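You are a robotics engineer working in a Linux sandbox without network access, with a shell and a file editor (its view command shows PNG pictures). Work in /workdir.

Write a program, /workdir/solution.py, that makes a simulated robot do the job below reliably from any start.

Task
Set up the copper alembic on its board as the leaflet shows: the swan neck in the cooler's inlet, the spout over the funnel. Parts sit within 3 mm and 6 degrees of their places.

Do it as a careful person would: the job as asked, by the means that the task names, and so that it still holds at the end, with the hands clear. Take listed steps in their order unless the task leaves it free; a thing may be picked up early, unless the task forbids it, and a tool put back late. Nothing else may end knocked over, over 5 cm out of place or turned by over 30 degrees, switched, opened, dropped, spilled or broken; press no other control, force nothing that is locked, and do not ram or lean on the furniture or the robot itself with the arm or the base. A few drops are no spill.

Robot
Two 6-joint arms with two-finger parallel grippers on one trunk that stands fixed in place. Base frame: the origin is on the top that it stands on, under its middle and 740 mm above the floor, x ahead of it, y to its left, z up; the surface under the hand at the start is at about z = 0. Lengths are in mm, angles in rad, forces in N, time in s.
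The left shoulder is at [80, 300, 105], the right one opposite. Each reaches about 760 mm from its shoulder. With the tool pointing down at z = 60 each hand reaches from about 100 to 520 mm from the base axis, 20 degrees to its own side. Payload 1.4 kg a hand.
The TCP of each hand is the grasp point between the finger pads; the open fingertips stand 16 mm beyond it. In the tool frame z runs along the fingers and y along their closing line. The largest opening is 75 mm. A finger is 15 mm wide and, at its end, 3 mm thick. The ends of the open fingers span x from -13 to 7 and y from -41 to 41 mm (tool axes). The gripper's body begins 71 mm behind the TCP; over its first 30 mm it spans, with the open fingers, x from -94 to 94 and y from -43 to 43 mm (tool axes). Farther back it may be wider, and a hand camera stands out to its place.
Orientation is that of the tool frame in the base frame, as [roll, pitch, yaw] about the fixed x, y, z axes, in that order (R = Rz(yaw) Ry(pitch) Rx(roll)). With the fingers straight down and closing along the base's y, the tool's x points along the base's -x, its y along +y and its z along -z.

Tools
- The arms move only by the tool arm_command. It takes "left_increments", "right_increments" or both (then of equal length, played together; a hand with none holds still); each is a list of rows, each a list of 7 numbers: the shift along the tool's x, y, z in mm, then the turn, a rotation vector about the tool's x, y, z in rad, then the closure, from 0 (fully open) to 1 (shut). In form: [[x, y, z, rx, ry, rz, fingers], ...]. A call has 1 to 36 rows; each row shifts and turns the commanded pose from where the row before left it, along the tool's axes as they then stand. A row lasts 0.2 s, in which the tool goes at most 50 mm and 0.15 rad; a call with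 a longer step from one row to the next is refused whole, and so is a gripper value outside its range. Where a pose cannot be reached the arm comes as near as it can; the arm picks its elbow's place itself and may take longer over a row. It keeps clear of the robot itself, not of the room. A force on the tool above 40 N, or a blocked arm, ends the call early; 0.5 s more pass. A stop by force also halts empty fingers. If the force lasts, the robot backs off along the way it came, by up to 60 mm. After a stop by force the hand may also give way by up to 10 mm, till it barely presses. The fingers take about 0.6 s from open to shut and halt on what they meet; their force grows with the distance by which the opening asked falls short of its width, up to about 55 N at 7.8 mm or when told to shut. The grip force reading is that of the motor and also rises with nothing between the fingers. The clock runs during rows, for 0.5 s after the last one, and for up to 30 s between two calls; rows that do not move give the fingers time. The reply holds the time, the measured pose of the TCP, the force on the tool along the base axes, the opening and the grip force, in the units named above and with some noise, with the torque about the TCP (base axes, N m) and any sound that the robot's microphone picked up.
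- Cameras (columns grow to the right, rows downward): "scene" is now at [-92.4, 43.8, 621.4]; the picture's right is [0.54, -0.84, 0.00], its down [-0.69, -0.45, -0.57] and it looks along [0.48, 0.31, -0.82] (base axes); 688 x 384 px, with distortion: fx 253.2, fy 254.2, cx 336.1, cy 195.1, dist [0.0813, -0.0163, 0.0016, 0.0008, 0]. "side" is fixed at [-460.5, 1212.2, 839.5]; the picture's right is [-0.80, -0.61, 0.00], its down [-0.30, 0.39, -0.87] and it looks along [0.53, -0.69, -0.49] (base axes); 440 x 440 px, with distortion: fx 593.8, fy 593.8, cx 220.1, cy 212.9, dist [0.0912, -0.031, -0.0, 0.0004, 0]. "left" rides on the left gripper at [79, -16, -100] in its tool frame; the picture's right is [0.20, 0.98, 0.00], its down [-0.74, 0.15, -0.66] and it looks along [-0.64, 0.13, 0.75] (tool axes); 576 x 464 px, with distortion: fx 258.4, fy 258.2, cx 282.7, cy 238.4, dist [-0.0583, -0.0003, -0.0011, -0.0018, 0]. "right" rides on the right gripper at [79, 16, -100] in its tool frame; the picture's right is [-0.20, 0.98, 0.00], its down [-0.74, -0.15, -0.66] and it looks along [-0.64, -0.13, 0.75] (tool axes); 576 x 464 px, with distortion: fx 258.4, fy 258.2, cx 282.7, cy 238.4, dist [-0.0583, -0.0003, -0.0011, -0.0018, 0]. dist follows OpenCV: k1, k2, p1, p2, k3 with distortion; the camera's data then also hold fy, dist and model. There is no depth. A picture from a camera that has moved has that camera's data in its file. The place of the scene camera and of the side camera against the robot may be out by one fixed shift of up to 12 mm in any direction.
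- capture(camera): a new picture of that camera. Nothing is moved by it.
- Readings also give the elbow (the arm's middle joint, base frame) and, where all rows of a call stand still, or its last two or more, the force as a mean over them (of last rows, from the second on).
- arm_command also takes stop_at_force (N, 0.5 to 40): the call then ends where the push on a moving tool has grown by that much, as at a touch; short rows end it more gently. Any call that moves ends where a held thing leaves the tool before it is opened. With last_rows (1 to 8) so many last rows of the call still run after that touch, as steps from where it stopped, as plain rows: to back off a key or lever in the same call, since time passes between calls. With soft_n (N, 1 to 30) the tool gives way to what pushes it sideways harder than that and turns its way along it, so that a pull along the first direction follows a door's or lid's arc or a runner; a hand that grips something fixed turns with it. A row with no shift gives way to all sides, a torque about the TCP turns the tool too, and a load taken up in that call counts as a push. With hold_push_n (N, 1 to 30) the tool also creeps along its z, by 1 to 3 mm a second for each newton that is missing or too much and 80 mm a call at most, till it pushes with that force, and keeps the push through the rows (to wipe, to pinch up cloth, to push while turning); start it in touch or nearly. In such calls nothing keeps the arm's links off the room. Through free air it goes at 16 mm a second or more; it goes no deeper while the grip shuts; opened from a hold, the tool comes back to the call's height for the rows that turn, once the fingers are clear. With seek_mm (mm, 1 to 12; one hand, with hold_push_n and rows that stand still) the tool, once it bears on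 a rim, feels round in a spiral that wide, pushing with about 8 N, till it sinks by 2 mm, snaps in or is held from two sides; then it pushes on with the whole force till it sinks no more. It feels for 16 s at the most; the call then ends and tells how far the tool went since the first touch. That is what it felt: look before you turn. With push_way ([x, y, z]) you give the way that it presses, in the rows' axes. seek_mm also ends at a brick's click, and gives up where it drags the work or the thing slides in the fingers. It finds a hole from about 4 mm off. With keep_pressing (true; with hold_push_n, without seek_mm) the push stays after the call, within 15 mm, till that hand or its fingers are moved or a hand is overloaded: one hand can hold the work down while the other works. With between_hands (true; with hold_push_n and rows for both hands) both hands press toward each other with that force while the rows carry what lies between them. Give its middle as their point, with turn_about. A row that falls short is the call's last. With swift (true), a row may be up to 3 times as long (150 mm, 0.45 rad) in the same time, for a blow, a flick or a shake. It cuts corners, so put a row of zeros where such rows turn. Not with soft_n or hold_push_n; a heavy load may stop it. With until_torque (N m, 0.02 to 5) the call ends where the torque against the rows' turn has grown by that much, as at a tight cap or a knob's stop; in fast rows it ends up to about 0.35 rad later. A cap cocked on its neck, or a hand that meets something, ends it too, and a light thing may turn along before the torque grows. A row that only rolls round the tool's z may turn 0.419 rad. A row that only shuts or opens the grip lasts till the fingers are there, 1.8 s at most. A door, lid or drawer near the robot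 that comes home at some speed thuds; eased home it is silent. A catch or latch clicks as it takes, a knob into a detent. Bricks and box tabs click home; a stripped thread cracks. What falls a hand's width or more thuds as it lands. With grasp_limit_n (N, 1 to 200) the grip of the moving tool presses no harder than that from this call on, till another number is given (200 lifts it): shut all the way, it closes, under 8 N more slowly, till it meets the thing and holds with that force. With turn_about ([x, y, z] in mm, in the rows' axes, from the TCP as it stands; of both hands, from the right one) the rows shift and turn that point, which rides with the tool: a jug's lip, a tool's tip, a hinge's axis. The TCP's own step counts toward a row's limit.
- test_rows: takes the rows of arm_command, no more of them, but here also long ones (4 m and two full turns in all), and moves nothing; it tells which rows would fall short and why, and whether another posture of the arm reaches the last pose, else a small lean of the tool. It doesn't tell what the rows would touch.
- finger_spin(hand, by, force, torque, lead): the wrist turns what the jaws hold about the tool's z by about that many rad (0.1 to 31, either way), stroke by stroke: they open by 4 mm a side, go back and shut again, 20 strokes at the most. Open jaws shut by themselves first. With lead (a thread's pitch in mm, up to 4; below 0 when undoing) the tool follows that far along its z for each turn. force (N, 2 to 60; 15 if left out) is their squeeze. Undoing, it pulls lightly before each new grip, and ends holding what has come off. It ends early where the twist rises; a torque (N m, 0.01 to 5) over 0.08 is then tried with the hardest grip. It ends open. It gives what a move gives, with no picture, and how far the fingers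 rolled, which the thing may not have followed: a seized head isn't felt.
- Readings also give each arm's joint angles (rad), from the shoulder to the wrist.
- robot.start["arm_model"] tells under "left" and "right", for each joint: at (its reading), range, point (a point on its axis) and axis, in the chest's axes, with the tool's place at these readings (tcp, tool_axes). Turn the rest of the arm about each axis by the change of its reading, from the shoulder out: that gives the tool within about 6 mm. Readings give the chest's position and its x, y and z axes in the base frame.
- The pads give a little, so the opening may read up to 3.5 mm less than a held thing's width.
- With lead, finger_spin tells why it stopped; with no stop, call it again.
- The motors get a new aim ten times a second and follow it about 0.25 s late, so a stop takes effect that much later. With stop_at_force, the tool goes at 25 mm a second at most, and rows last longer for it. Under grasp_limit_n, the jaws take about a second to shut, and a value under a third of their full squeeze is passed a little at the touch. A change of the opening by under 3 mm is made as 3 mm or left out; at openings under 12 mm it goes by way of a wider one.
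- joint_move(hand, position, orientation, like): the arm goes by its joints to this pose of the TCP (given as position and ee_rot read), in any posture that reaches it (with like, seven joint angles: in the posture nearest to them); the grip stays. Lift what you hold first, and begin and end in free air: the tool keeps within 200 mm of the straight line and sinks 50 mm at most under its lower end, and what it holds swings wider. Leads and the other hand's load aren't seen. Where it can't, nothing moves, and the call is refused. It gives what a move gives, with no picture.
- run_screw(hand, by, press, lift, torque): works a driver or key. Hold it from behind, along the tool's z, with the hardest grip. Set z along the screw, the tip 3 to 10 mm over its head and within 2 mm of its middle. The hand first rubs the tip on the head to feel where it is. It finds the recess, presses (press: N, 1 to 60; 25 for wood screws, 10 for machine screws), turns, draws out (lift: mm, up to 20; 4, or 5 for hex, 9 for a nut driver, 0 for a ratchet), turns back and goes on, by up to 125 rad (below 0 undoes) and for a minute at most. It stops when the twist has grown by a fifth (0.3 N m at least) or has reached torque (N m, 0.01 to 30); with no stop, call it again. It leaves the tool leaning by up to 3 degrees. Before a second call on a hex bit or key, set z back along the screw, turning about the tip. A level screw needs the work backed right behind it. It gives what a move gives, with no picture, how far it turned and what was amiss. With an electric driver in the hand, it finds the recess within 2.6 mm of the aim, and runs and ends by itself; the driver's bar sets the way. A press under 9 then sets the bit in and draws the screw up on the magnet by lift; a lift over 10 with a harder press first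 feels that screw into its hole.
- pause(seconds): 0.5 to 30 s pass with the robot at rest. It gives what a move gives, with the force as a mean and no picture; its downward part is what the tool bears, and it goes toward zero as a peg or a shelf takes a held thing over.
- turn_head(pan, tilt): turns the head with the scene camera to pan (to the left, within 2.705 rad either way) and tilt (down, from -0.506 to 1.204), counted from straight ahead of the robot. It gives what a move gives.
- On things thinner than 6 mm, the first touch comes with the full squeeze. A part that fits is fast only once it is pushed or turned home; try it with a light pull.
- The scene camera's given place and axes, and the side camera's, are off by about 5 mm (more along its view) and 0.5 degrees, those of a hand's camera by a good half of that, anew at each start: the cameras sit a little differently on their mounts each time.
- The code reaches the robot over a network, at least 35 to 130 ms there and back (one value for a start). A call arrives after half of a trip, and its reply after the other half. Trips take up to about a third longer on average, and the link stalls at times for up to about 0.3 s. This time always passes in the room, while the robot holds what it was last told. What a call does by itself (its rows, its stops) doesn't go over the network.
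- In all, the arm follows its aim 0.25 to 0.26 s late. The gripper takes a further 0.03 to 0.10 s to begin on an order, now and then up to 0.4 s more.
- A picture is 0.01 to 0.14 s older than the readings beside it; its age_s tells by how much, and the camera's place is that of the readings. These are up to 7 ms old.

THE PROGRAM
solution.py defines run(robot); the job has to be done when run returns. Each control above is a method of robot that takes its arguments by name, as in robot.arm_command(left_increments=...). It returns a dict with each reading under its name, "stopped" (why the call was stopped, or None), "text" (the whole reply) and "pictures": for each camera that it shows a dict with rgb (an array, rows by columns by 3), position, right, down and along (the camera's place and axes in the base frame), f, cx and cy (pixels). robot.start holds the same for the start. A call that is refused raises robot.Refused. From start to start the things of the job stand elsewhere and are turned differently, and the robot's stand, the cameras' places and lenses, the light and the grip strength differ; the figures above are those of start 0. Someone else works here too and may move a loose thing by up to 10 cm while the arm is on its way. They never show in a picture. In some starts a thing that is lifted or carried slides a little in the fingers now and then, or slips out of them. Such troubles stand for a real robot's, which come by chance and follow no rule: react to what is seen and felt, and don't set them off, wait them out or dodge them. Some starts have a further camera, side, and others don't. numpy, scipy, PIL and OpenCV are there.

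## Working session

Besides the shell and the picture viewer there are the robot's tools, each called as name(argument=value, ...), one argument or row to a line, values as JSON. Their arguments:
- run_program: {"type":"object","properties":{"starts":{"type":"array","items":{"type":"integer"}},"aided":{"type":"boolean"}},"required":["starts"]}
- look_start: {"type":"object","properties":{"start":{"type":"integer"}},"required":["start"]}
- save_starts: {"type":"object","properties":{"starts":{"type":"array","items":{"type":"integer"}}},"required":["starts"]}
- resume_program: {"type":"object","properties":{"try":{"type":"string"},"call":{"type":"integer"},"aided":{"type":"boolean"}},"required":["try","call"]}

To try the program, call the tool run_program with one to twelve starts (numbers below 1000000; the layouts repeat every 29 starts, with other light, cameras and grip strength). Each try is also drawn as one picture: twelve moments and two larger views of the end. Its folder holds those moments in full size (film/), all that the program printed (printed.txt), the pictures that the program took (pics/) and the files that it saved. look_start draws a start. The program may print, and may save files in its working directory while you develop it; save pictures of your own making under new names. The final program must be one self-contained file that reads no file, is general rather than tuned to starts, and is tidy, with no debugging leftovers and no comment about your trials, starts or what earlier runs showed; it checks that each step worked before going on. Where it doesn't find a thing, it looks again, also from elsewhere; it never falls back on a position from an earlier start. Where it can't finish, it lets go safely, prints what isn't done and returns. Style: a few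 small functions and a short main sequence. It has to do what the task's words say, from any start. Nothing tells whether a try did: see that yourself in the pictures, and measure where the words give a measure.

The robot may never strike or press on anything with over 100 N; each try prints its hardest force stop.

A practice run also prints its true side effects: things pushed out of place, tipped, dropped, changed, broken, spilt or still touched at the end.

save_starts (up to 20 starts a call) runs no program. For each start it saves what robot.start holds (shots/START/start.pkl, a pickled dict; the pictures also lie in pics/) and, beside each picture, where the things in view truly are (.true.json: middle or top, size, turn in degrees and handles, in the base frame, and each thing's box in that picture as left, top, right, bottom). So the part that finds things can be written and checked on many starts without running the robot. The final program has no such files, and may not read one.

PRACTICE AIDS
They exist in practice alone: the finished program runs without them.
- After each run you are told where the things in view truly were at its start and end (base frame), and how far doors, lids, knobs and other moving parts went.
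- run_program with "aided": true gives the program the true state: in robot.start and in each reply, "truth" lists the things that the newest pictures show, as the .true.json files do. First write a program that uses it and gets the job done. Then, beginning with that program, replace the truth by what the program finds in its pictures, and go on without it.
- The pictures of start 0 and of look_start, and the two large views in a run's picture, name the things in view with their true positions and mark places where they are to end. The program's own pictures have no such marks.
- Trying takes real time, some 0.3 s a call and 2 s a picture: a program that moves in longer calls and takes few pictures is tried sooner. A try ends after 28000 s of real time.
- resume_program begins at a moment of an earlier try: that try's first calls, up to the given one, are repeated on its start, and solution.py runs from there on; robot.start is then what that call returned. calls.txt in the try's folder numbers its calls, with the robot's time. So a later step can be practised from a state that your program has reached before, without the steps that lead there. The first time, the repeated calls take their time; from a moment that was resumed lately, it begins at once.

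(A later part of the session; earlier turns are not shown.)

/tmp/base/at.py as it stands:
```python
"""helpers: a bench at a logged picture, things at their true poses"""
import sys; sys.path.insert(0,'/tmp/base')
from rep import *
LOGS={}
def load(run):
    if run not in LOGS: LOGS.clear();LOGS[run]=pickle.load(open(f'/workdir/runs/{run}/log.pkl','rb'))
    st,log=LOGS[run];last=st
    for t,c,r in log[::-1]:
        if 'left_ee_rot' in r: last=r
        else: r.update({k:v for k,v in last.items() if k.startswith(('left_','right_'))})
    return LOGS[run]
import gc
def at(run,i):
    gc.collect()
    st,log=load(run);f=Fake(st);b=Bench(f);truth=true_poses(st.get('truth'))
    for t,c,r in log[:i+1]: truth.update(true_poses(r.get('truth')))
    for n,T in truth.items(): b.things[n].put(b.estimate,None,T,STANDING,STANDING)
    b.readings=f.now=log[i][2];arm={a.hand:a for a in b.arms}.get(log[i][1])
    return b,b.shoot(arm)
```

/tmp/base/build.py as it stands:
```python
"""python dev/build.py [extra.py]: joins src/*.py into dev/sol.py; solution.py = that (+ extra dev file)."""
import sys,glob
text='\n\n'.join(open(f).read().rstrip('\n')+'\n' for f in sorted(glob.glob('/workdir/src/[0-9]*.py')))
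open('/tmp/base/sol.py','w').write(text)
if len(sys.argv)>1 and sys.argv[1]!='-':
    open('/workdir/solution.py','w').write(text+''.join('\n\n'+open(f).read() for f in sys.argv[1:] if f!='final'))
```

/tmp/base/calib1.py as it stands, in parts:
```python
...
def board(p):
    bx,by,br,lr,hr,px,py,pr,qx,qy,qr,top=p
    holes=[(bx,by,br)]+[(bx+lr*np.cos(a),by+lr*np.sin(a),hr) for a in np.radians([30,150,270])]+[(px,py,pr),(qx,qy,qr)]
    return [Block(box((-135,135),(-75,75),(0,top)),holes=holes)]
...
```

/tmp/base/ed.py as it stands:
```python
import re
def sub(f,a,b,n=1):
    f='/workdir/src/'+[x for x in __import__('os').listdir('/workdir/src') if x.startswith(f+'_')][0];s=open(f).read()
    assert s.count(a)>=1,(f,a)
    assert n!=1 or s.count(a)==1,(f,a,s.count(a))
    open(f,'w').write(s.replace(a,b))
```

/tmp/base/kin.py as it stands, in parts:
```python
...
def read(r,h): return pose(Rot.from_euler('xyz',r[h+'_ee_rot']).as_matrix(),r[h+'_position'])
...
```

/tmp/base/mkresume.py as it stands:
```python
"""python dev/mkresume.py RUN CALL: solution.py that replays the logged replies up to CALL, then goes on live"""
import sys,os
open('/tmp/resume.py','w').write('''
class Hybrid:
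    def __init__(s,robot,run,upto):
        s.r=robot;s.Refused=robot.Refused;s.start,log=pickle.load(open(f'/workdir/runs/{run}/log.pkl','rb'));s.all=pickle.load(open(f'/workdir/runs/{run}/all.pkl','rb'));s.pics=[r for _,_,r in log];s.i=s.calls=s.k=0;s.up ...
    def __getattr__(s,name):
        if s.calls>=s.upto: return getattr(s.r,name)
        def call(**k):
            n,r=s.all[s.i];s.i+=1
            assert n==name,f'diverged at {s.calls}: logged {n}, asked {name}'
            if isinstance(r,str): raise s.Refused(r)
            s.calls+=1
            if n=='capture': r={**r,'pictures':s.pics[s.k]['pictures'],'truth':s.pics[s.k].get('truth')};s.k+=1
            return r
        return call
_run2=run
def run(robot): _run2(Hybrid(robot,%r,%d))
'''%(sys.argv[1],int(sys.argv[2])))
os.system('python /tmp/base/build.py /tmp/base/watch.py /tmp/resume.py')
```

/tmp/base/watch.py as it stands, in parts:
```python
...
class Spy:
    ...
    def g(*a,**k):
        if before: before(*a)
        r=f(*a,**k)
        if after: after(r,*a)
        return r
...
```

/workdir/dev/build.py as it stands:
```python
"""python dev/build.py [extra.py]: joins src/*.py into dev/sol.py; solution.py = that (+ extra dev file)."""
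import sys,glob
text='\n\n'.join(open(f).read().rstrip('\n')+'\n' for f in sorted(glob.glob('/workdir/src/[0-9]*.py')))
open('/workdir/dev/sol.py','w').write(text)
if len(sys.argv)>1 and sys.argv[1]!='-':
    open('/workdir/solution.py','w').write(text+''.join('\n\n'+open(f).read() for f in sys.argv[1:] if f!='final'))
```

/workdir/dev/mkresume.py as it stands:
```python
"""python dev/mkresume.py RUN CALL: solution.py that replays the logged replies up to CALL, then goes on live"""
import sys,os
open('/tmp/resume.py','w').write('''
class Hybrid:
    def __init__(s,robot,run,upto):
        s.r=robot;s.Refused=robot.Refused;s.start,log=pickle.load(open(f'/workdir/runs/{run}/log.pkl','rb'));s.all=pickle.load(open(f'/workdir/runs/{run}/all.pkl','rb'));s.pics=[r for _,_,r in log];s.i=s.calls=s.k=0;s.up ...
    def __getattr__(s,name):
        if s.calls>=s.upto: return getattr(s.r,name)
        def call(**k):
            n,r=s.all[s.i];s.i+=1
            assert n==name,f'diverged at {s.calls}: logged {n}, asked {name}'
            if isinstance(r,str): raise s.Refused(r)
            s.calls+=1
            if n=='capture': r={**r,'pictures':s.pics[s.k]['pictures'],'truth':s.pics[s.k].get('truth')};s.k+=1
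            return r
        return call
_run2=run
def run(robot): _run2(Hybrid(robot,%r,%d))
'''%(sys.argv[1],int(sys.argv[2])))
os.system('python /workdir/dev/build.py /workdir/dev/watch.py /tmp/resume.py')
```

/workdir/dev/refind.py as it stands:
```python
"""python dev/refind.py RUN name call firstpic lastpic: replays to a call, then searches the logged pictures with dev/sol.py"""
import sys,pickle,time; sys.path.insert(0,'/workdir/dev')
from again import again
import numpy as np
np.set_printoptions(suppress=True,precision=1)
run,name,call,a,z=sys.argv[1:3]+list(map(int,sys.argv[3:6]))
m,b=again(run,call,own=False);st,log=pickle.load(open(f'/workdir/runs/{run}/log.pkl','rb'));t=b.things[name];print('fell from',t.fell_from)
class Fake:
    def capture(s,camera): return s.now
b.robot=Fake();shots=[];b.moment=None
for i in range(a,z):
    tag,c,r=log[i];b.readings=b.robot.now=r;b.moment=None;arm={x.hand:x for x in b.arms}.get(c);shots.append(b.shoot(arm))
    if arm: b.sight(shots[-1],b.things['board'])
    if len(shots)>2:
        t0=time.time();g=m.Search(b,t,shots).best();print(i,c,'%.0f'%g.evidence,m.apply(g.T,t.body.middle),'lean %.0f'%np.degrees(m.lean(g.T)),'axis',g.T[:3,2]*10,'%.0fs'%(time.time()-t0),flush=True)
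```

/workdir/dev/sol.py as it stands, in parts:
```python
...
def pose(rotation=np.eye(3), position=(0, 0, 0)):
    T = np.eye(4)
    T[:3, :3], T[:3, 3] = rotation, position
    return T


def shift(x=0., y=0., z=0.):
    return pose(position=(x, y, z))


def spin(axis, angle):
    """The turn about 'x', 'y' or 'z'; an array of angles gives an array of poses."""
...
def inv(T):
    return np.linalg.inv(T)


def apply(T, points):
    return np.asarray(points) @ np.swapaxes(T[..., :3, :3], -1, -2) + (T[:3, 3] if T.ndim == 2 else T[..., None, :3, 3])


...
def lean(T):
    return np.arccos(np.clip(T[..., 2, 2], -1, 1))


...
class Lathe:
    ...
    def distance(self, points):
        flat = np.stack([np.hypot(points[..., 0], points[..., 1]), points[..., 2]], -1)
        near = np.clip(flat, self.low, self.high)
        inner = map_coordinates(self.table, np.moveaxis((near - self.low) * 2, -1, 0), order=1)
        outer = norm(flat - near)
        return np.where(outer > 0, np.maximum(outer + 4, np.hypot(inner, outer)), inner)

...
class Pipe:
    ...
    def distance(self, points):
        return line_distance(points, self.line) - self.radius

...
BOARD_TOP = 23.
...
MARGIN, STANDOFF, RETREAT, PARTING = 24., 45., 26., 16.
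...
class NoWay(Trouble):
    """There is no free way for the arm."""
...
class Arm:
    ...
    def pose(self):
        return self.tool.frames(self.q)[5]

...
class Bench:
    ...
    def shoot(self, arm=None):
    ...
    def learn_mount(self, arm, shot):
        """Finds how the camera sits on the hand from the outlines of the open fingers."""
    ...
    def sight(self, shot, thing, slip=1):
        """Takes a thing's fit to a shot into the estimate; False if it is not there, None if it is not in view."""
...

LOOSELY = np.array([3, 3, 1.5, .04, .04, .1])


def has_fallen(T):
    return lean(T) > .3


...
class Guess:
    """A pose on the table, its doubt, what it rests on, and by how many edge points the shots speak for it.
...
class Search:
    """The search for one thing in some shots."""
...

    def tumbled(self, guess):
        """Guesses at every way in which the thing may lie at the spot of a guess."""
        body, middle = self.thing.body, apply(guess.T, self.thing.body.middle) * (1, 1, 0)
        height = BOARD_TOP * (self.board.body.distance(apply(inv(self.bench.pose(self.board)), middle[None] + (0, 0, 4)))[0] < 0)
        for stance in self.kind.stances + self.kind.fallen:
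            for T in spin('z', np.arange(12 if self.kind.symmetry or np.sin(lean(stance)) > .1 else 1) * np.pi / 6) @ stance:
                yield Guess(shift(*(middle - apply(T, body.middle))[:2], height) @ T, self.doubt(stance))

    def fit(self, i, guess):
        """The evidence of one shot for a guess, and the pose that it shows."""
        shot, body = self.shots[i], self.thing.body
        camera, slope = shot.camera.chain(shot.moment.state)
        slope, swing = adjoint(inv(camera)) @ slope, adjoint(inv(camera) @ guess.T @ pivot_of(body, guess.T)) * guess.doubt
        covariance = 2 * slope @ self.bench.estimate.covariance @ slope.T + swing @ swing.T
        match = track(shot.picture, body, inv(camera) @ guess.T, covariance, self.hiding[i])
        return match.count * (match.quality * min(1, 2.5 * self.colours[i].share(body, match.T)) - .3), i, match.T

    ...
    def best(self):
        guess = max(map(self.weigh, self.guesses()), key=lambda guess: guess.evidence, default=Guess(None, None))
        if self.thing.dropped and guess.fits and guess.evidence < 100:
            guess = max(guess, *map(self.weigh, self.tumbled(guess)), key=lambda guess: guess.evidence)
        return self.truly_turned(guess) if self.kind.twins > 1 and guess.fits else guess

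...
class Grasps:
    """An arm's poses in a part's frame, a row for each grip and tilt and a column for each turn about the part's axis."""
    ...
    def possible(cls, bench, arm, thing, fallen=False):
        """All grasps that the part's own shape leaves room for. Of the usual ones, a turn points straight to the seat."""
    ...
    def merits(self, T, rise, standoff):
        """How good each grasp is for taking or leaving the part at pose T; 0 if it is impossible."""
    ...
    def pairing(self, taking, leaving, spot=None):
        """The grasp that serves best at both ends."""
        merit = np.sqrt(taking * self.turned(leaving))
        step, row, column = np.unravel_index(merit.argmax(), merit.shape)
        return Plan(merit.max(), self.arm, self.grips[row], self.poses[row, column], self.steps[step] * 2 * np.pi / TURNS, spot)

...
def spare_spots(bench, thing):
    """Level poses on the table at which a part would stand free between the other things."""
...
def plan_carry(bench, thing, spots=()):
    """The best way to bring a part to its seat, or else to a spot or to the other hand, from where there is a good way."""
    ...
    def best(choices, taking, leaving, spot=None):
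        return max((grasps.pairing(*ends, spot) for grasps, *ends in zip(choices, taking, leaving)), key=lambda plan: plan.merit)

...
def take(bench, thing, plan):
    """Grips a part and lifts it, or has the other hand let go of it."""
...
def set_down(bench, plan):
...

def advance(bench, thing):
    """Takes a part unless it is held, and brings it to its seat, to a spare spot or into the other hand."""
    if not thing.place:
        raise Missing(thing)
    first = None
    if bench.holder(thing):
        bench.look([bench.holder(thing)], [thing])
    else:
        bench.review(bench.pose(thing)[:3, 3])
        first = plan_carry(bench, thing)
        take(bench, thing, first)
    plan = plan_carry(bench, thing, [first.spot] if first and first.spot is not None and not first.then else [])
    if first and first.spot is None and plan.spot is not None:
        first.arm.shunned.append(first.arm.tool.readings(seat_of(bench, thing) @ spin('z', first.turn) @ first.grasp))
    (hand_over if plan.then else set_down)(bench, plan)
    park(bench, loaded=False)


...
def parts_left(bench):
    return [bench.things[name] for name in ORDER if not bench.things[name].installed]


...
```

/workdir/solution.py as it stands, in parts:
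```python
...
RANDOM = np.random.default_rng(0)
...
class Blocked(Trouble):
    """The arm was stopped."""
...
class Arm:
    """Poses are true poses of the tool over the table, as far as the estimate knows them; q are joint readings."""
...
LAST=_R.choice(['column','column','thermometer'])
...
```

View /tmp/a.png

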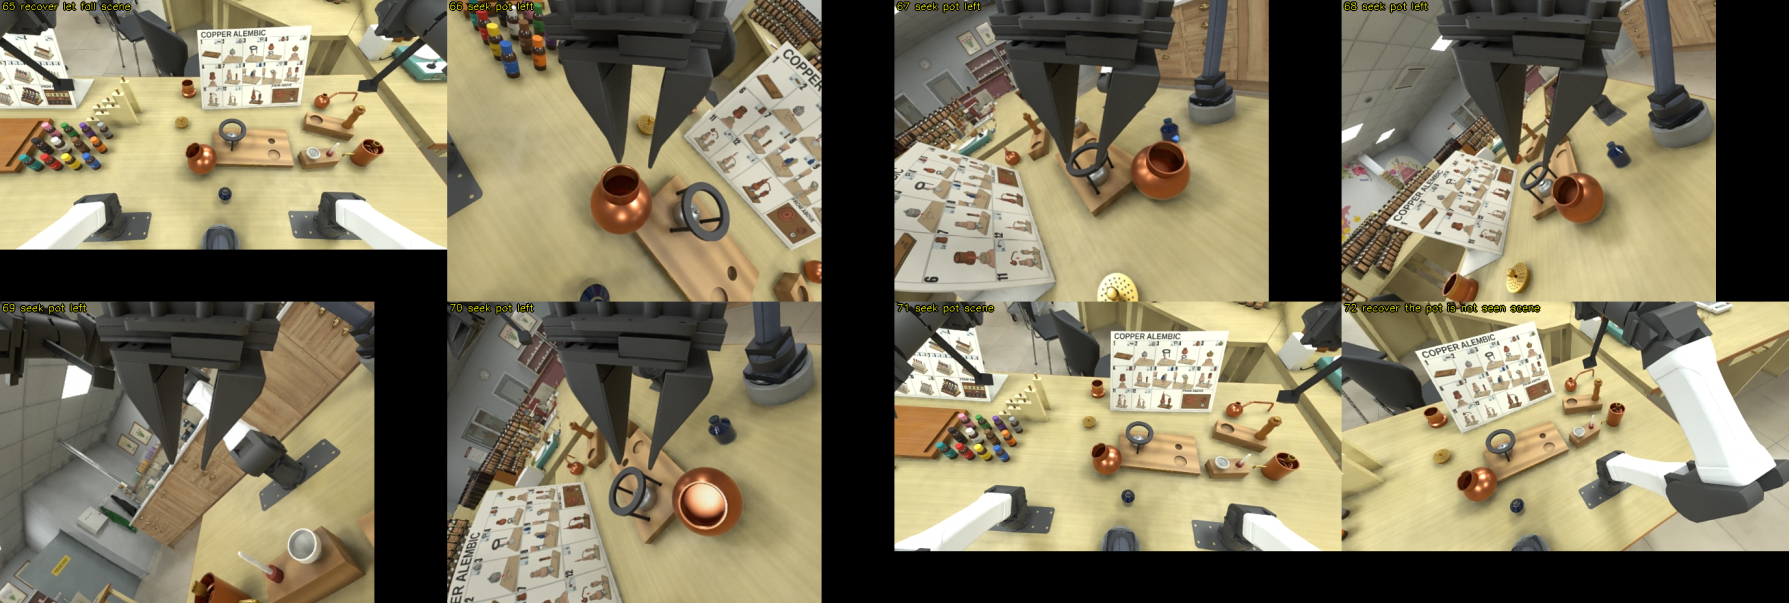

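```bash
cd /workdir; cp dev/sol.py /tmp/sol_v8a.py; python - <<'EOF'
import sys; sys.path.insert(0,'dev')
from ed import sub
s=open('src/09_find.py').read()
a=s.index("    def tumbled(self, guess):");b=s.index("    def fit(self, i, guess):")
s=s[:a]+'''    def tumbled(self, guess, tilts):
        """The most promising ways in which the thing may lie at the spot of a guess, tilted so much by what it leans on."""
        body, middle, found = self.thing.body, apply(guess.T, self.thing.body.middle) * (1, 1, 0), []
        on_board = self.board.body.distance(apply(inv(self.bench.pose(self.board)), middle[None] + (0, 0, 4)))[0] < 0
        for stance, tilt in product(self.kind.stances + self.kind.fallen, tilts):
            stance, doubt = spin('y', tilt) @ stance, PROPPED if tilt else self.doubt(stance)
            height = -apply(stance, body.skin)[:, 2].min() if tilt else BOARD_TOP * on_board
            for T in spin('z', np.arange(12 if self.kind.symmetry or np.sin(lean(stance)) > .1 else 1) * np.pi / 6) @ stance:
                found.append(Guess(shift(*(middle - apply(T, body.middle))[:2], height) @ T, doubt))
        return sorted(found, key=lambda other: -self.fit(guess.fits[0][0], other)[0])[:5]

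'''+s[b:]
open('src/09_find.py','w').write(s)
sub('09',"LOOSELY = np.array([3, 3, 1.5, .04, .04, .1])\n","LOOSELY = np.array([3, 3, 1.5, .04, .04, .1])\nPROPPED = np.array([10, 10, 8, .13, .13, .13])\n")
sub('09',"""        if self.thing.dropped and guess.fits and guess.evidence < 100:
            guess = max(guess, *map(self.weigh, self.tumbled(guess)), key=lambda guess: guess.evidence)
""","""        for tilts, lead in (((0,), 0), ((-.45, .45), 20)):
            if self.thing.dropped and guess.fits and guess.evidence < 100:
                rival = max(map(self.weigh, self.tumbled(guess, tilts)), key=lambda guess: guess.evidence)
                guess = rival if rival.evidence > guess.evidence + lead else guess
""")
s=open('src/10_plan.py').read()
s+='''

def plan_aside(bench, thing):
    """The best way to stand a part on a spare spot."""
    plans, spots = [], [spot @ thing.kind.stances[0] for spot in spare_spots(bench, thing)[:12]]
    for grasps in (Grasps.possible(bench, arm, thing) for arm in bench.arms):
        here = grasps.merits(bench.pose(thing), thing.kind.depth + 14, STANDOFF)
        plans += [grasps.pairing(here, grasps.merits(spot, 30, RETREAT), spot) for spot in spots]
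    if not any(plan.merit for plan in plans):
        raise NoWay(f'the {thing.name} cannot be put aside')
    return max(plans, key=lambda plan: plan.merit)
'''
open('src/10_plan.py','w').write(s)
sub('12',"""def advance(bench, thing):""",'''def make_way(bench, thing):
    """Puts aside the nearest loose part, if it stands close enough to keep the fingers from a thing."""
    points = apply(bench.pose(thing), thing.body.skin)
    gap = {other: other.body.distance(apply(inv(bench.pose(other)), points)).min() for other in parts_left(bench)
           if other is not thing and other.place and other.kind.stances and not has_fallen(bench.pose(other))}
    for other in sorted((other for other in gap if gap[other] < 60), key=gap.get)[:1]:
        plan = plan_aside(bench, other)
        take(bench, other, plan)
        set_down(bench, plan)


def advance(bench, thing):''')
sub('12',"""        first = plan_carry(bench, thing)
        take(""","""        try:
            first = plan_carry(bench, thing)
        except NoWay:
            make_way(bench, thing)
            raise
        take(""")
EOF
python dev/build.py; cat > /tmp/refind2.py <<'EOF'
import sys,time; sys.path.insert(0,'/workdir/dev')
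from at import *
run,name,a,z=sys.argv[1:3]+list(map(int,sys.argv[3:5]))
st,log=load(run);b,_=at(run,a);t=b.things[name];t.fell_from=b.pose(t)[:3,3]+(30,-20,60);t.place=None;shots=[]
b.estimate.moments.clear()
for i in range(a,z):
    tag,c,r=log[i];b.readings=b.robot.now=r;b.moment=None;arm={x.hand:x for x in b.arms}.get(c);shots.append(b.shoot(arm))
    if arm and arm.width>74: b.learn_mount(arm,shots[-1])
    for n in('board','tripod')[:1+(name!='tripod')]:
        q=b.sight(shots[-1],b.things[n])
    if len(shots)>2:
        t0=time.time();g=Search(b,t,shots).best();print(i,c,'%.0f'%g.evidence,apply(g.T,t.body.middle).round(),'lean %.0f'%np.degrees(lean(g.T)),'axis',g.T[:3,2].round(2),'%.0fs'%(time.time()-t0),flush=True)
EOF
export OMP_NUM_THREADS=1 OPENBLAS_NUM_THREADS=1; ulimit -v 1900000; (timeout 400 python dev/refind.py 044_start259 burner 76 26 33 > /tmp/r259.txt 2>&1 &); timeout 400 python /tmp/refind2.py 045_start264 pot 63 69; cat /tmp/r259.txt
```

```text
65 scene 117 [249.  63.  46.] lean 28 axis [0.04 0.46 0.89] 26s
66 left 201 [246.  63.  52.] lean 27 axis [0.02 0.45 0.89] 42s
67 left 234 [246.  62.  52.] lean 27 axis [0.02 0.45 0.89] 43s
68 left 254 [246.  62.  52.] lean 27 axis [0.02 0.45 0.89] 38s
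```

```bash
cd /workdir; sleep 45; cat /tmp/r259.txt; grep 'recover let fall' runs/045_start261/trace.txt runs/045_start264/trace.txt; cat > dev/mkdrop.py <<'EOF'
"""python dev/mkdrop.py RUN LAST call1,call2: resume build for a forced-drop run; goes live at the last of these calls"""
import sys,os
run,last,calls=sys.argv[1],sys.argv[2],list(map(int,sys.argv[3].split(',')))
os.system(f'python /workdir/dev/mkresume.py {run} {calls[-1]}')
open('/workdir/solution.py','a').write(f'''
import types,sys as _s
_old=types.ModuleType('old');_s.modules['old']=_old;exec(open('/workdir/runs/{run}/solution.py').read().split('# dev-only helpers')[0],_old.__dict__);_old.RANDOM=RANDOM
_play,_best,_tumbled=Arm.play,Search.best,Search.tumbled
def play(s,start,poses,**o):
    if s.load and s.bench.robot.calls+2 in {calls}:
        _play(s,start,poses[:2]);_play(s,start,poses[:2]);s.closure=0;raise Blocked('let fall')
    _play(s,start,poses,**o)
Arm.play=play
Search.best=lambda s:(_old.Search.best if s.bench.robot.calls<{calls[-1]} else _best)(s)
Search.tumbled=lambda s,*a:(_old.Search.tumbled if len(a)==1 else _tumbled)(s,*a)
ORDER=ORDER[:ORDER.index('{last}')+1]
''')
EOF
```

```text
runs/045_start261/trace.txt:-- recover let fall call 50 pic 17
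runs/045_start264/trace.txt:-- recover let fall call 115 pic 30
runs/045_start264/trace.txt:-- recover let fall call 227 pic 63
```

```bash
cd /workdir; python dev/mkdrop.py 045_start261 tripod 50; sleep 20; cat /tmp/r259.txt
```

```text
burner: the burner is not seen
burner: stopped in row 7 (left hand): the held thing left the tool; the commanded pose is now the measured one
end 76
fell from [210.1 287.   93.7]
28 scene 17 [138.2 313.4  24.7] lean 89 axis [-10.   -0.7   0.3] 11s
29 left 17 [138.3 313.5  24.7] lean 89 axis [-10.   -0.7   0.3] 12s
```

resume_program(
  try="045_start261",
  call=50,
  aided=true,
)

```text
start 261: the program ran to its end; ended at 647 s after 192 calls; force stops 0; side effects: none; picture: runs/046_start261/film.png
truly, at the start (base frame, mm): still board middle [298.0, 186.0, 12.0], turned 143.0 degrees; spirit burner middle [119.0, 429.0, 26.0], turned -21.0 degrees; burner tripod middle [276.0, 440.0, 40.0], turned 126.0 degrees; copper pot middle [155.0, 590.0, 46.0], turned 11.0 degrees; herb sieve middle [342.0, 607.0, 21.0], turned 42.0 degrees; herb column middle [494.0, 528.0, 31.0], turned -95.0 degrees; cooler pillar middle [446.0, -122.0, 84.0], turned -88.0 degrees; receiver bottle middle [297.0, -243.0, 30.0], turned 92.0 degrees; small funnel middle [150.0, -36.0, 42.0], turned -69.0 degrees; coil cooler middle [305.0, -73.0, 50.0], turned 23.0 degrees; swan neck helmet middle [470.0, -76.0, 52.0], turned -63.0 degrees; still thermometer middle [171.0, -92.0, 58.0], turned -69.0 degrees; leaflet middle [605.0, 228.0, 133.0], turned -88.0 degrees; helmet rest middle [444.0, -67.0, 20.0], turned -88.0 degrees; glass rest middle [160.0, -64.0, 20.0], turned -69.0 degrees; stepped side middle [430.0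, 715.0, 92.0], turned 180.0 degrees
truly, at the end (base frame, mm): still board middle [298.0, 186.0, 12.0], turned 143.0 degrees; spirit burner middle [341.0, 128.0, 41.0], turned -73.0 degrees; burner tripod middle [341.0, 128.0, 51.0], turned 23.0 degrees; copper pot middle [155.0, 590.0, 46.0], turned 11.0 degrees; herb sieve middle [342.0, 607.0, 21.0], turned 42.0 degrees; herb column middle [494.0, 528.0, 31.0], turned -95.0 degrees; cooler pillar middle [446.0, -122.0, 84.0], turned -88.0 degrees; receiver bottle middle [297.0, -243.0, 30.0], turned 92.0 degrees; small funnel middle [150.0, -36.0, 42.0], turned -69.0 degrees; coil cooler middle [305.0, -73.0, 50.0], turned 23.0 degrees; swan neck helmet middle [470.0, -76.0, 52.0], turned -63.0 degrees; still thermometer middle [171.0, -92.0, 58.0], turned -69.0 degrees
burner: let fall
burner: no grasp brings the burner to its place
The alembic is set up.
calls 242 pics 67 466s cpu 317 362 MB
```

```bash
cd /workdir; cat /tmp/r259.txt; ps aux | grep python | head; ls dev src; wc -l src/* solution.py
```

```text
burner: the burner is not seen
burner: stopped in row 7 (left hand): the held thing left the tool; the commanded pose is now the measured one
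end 76
fell from [210.1 287.   93.7]
28 scene 17 [138.2 313.4  24.7] lean 89 axis [-10.   -0.7   0.3] 11s
29 left 17 [138.3 313.5  24.7] lean 89 axis [-10.   -0.7   0.3] 12s
30 right 32 [141.5 318.4  17.2] lean 133 axis [-6.7  3.1 -6.8] 19s
31 right 47 [143.7 318.6  17.9] lean 133 axis [-6.6  3.1 -6.8] 20s
32 right 66 [141.  320.   17.6] lean 132 axis [-6.8  3.  -6.7] 20s
agent    24632  0.0  0.0   4320  2628 ?        S    11:05   0:00 grep python
dev:
__pycache__
again.py
aid.py
asm.py
at.py
ba.py
build.py
calib1.py
calib2.py
calib3.py
calib4.py
collect.py
colour.py
drop.py
ed.py
ends.txt
est.py
ex.py
fd.py
final_v7j.py
fing.py
fitall.py
fitunder.py
ft.py
ft2.py
geo.py
geo2.py
helm.py
ident.py
kin.py
land.py
lay.py
measure.py
meet.py
mkV.py
mkdrop.py
mkresume.py
near.py
pics.py
plan2.py
plantest.py
plot.py
prop.py
rect.py
refind.py
rep.py
replay.py
rv.py
selfc.py
sheet.py
show.py
sights.py
slides.py
sol.py
spout.py
src_v7j
strip.py
surv.py
tru.py
turn2.py
turn3.py
turn4.py
turns.py
views.py
vis.py
watch.py

src:
01_math.py
02_shapes.py
03_parts.py
04_kin.py
05_picture.py
05b_colour.py
06_fit.py
07_arm.py
08_bench.py
09_find.py
10_plan.py
11_handle.py
12_task.py
    94 src/01_math.py
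   202 src/02_shapes.py
   122 src/03_parts.py
   121 src/04_kin.py
   184 src/05_picture.py
    51 src/05b_colour.py
   135 src/06_fit.py
   225 src/07_arm.py
   217 src/08_bench.py
   177 src/09_find.py
   176 src/10_plan.py
   188 src/11_handle.py
   214 src/12_task.py
  2226 solution.py
  4332 total
```

```bash
cd /workdir; export OMP_NUM_THREADS=1 OPENBLAS_NUM_THREADS=1; python dev/build.py final; wc -l solution.py; diff dev/final_v7j.py solution.py
```

```text
2122 solution.py
1165,1166c1165,1170
<         self.place = self.wander = self.pivot = self.origin = None
<         self.alarms, self.attempts, self.dropped, self.installed = 0, 0, False, False
---
>         self.place = self.wander = self.pivot = self.origin = self.fell_from = None
>         self.alarms, self.attempts, self.installed = 0, 0, False
> 
>     @property
>     def dropped(self):
>         return self.fell_from is not None
1360a1365
> PROPPED = np.array([10, 10, 8, .13, .13, .13])
1423a1429,1430
>         if self.thing.dropped:
>             best *= .2 + np.exp(-(norm((FIELD - self.thing.fell_from)[..., :2]) / 200) ** 2)
1443a1451,1454
>     def doubt(self, stance):
>         reach = min(20, 3 + self.thing.body.radius / 8)
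>         return np.r_[reach, reach, (4, .05, .05) if lean(stance) else STANDING[2:5], .04 if self.kind.facing else .12]
> 
1445c1456
<         kind, reach, found = self.kind, min(20, 3 + self.thing.body.radius / 8), self.likely()
---
>         kind, found = self.kind, self.likely()
1454d1464
<             doubt = np.r_[reach, reach, (4, .05, .05) if lean(stance) else STANDING[2:5], .04 if kind.facing else .12]
1457c1467
<             found += [Guess(T @ turn, doubt) for T in islice(spots, max(2, count // len(stances))) for turn in variants]
---
>             found += [Guess(T @ turn, self.doubt(stance)) for T in islice(spots, max(2, count // len(stances))) for turn in variants]
1459a1470,1480
>     def tumbled(self, guess, tilts):
>         """The most promising ways in which the thing may lie at the spot of a guess, tilted so much by what it leans on."""
>         body, middle, found = self.thing.body, apply(guess.T, self.thing.body.middle) * (1, 1, 0), []
>         on_board = self.board.body.distance(apply(inv(self.bench.pose(self.board)), middle[None] + (0, 0, 4)))[0] < 0
>         for stance, tilt in product(self.kind.stances + self.kind.fallen, tilts):
>             stance, doubt = spin('y', tilt) @ stance, PROPPED if tilt else self.doubt(stance)
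>             height = -apply(stance, body.skin)[:, 2].min() if tilt else BOARD_TOP * on_board
>             for T in spin('z', np.arange(12 if self.kind.symmetry or np.sin(lean(stance)) > .1 else 1) * np.pi / 6) @ stance:
>                 found.append(Guess(shift(*(middle - apply(T, body.middle))[:2], height) @ T, doubt))
>         return sorted(found, key=lambda other: -self.fit(guess.fits[0][0], other)[0])[:5]
> 
1493a1515,1518
>         for tilts, lead in (((0,), 0), ((-.45, .45), 20)):
>             if self.thing.dropped and guess.fits and guess.evidence < 100:
>                 rival = max(map(self.weigh, self.tumbled(guess, tilts)), key=lambda guess: guess.evidence)
>                 guess = rival if rival.evidence > guess.evidence + lead else guess
1682a1708,1718
> def plan_aside(bench, thing):
>     """The best way to stand a part on a spare spot."""
>     plans, spots = [], [spot @ thing.kind.stances[0] for spot in spare_spots(bench, thing)[:12]]
>     for grasps in (Grasps.possible(bench, arm, thing) for arm in bench.arms):
>         here = grasps.merits(bench.pose(thing), thing.kind.depth + 14, STANDOFF)
>         plans += [grasps.pairing(here, grasps.merits(spot, 30, RETREAT), spot) for spot in spots]
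>     if not any(plan.merit for plan in plans):
>         raise NoWay(f'the {thing.name} cannot be put aside')
>     return max(plans, key=lambda plan: plan.merit)
> 
> 
1861c1897
<     thing.dropped = True
---
>     thing.fell_from = arm.pose[:3, 3]
1926a1963,1964
>             if thing.dropped and not attempt and guess.evidence < 15:
>                 spot = thing.fell_from
1973c2011,2012
<     thing.dropped |= thing.installed
---
>     if thing.installed:
>         thing.fell_from = bench.pose(thing)[:3, 3]
1989c2028
<             arm.load.place, arm.load.dropped, arm.load = None, True, None
---
>             arm.load.place, arm.load.fell_from, arm.load = None, arm.pose[:3, 3], None
2015a2055,2065
> def make_way(bench, thing):
>     """Puts aside the nearest loose part, if it stands close enough to keep the fingers from a thing."""
>     points = apply(bench.pose(thing), thing.body.skin)
>     gap = {other: other.body.distance(apply(inv(bench.pose(other)), points)).min() for other in parts_left(bench)
>            if other is not thing and other.place and other.kind.stances and not has_fallen(bench.pose(other))}
>     for other in sorted((other for other in gap if gap[other] < 60), key=gap.get)[:1]:
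>         plan = plan_aside(bench, other)
>         take(bench, other, plan)
>         set_down(bench, plan)
> 
> 
2025c2075,2079
<         first = plan_carry(bench, thing)
---
>         try:
>             first = plan_carry(bench, thing)
>         except NoWay:
>             make_way(bench, thing)
>             raise
```

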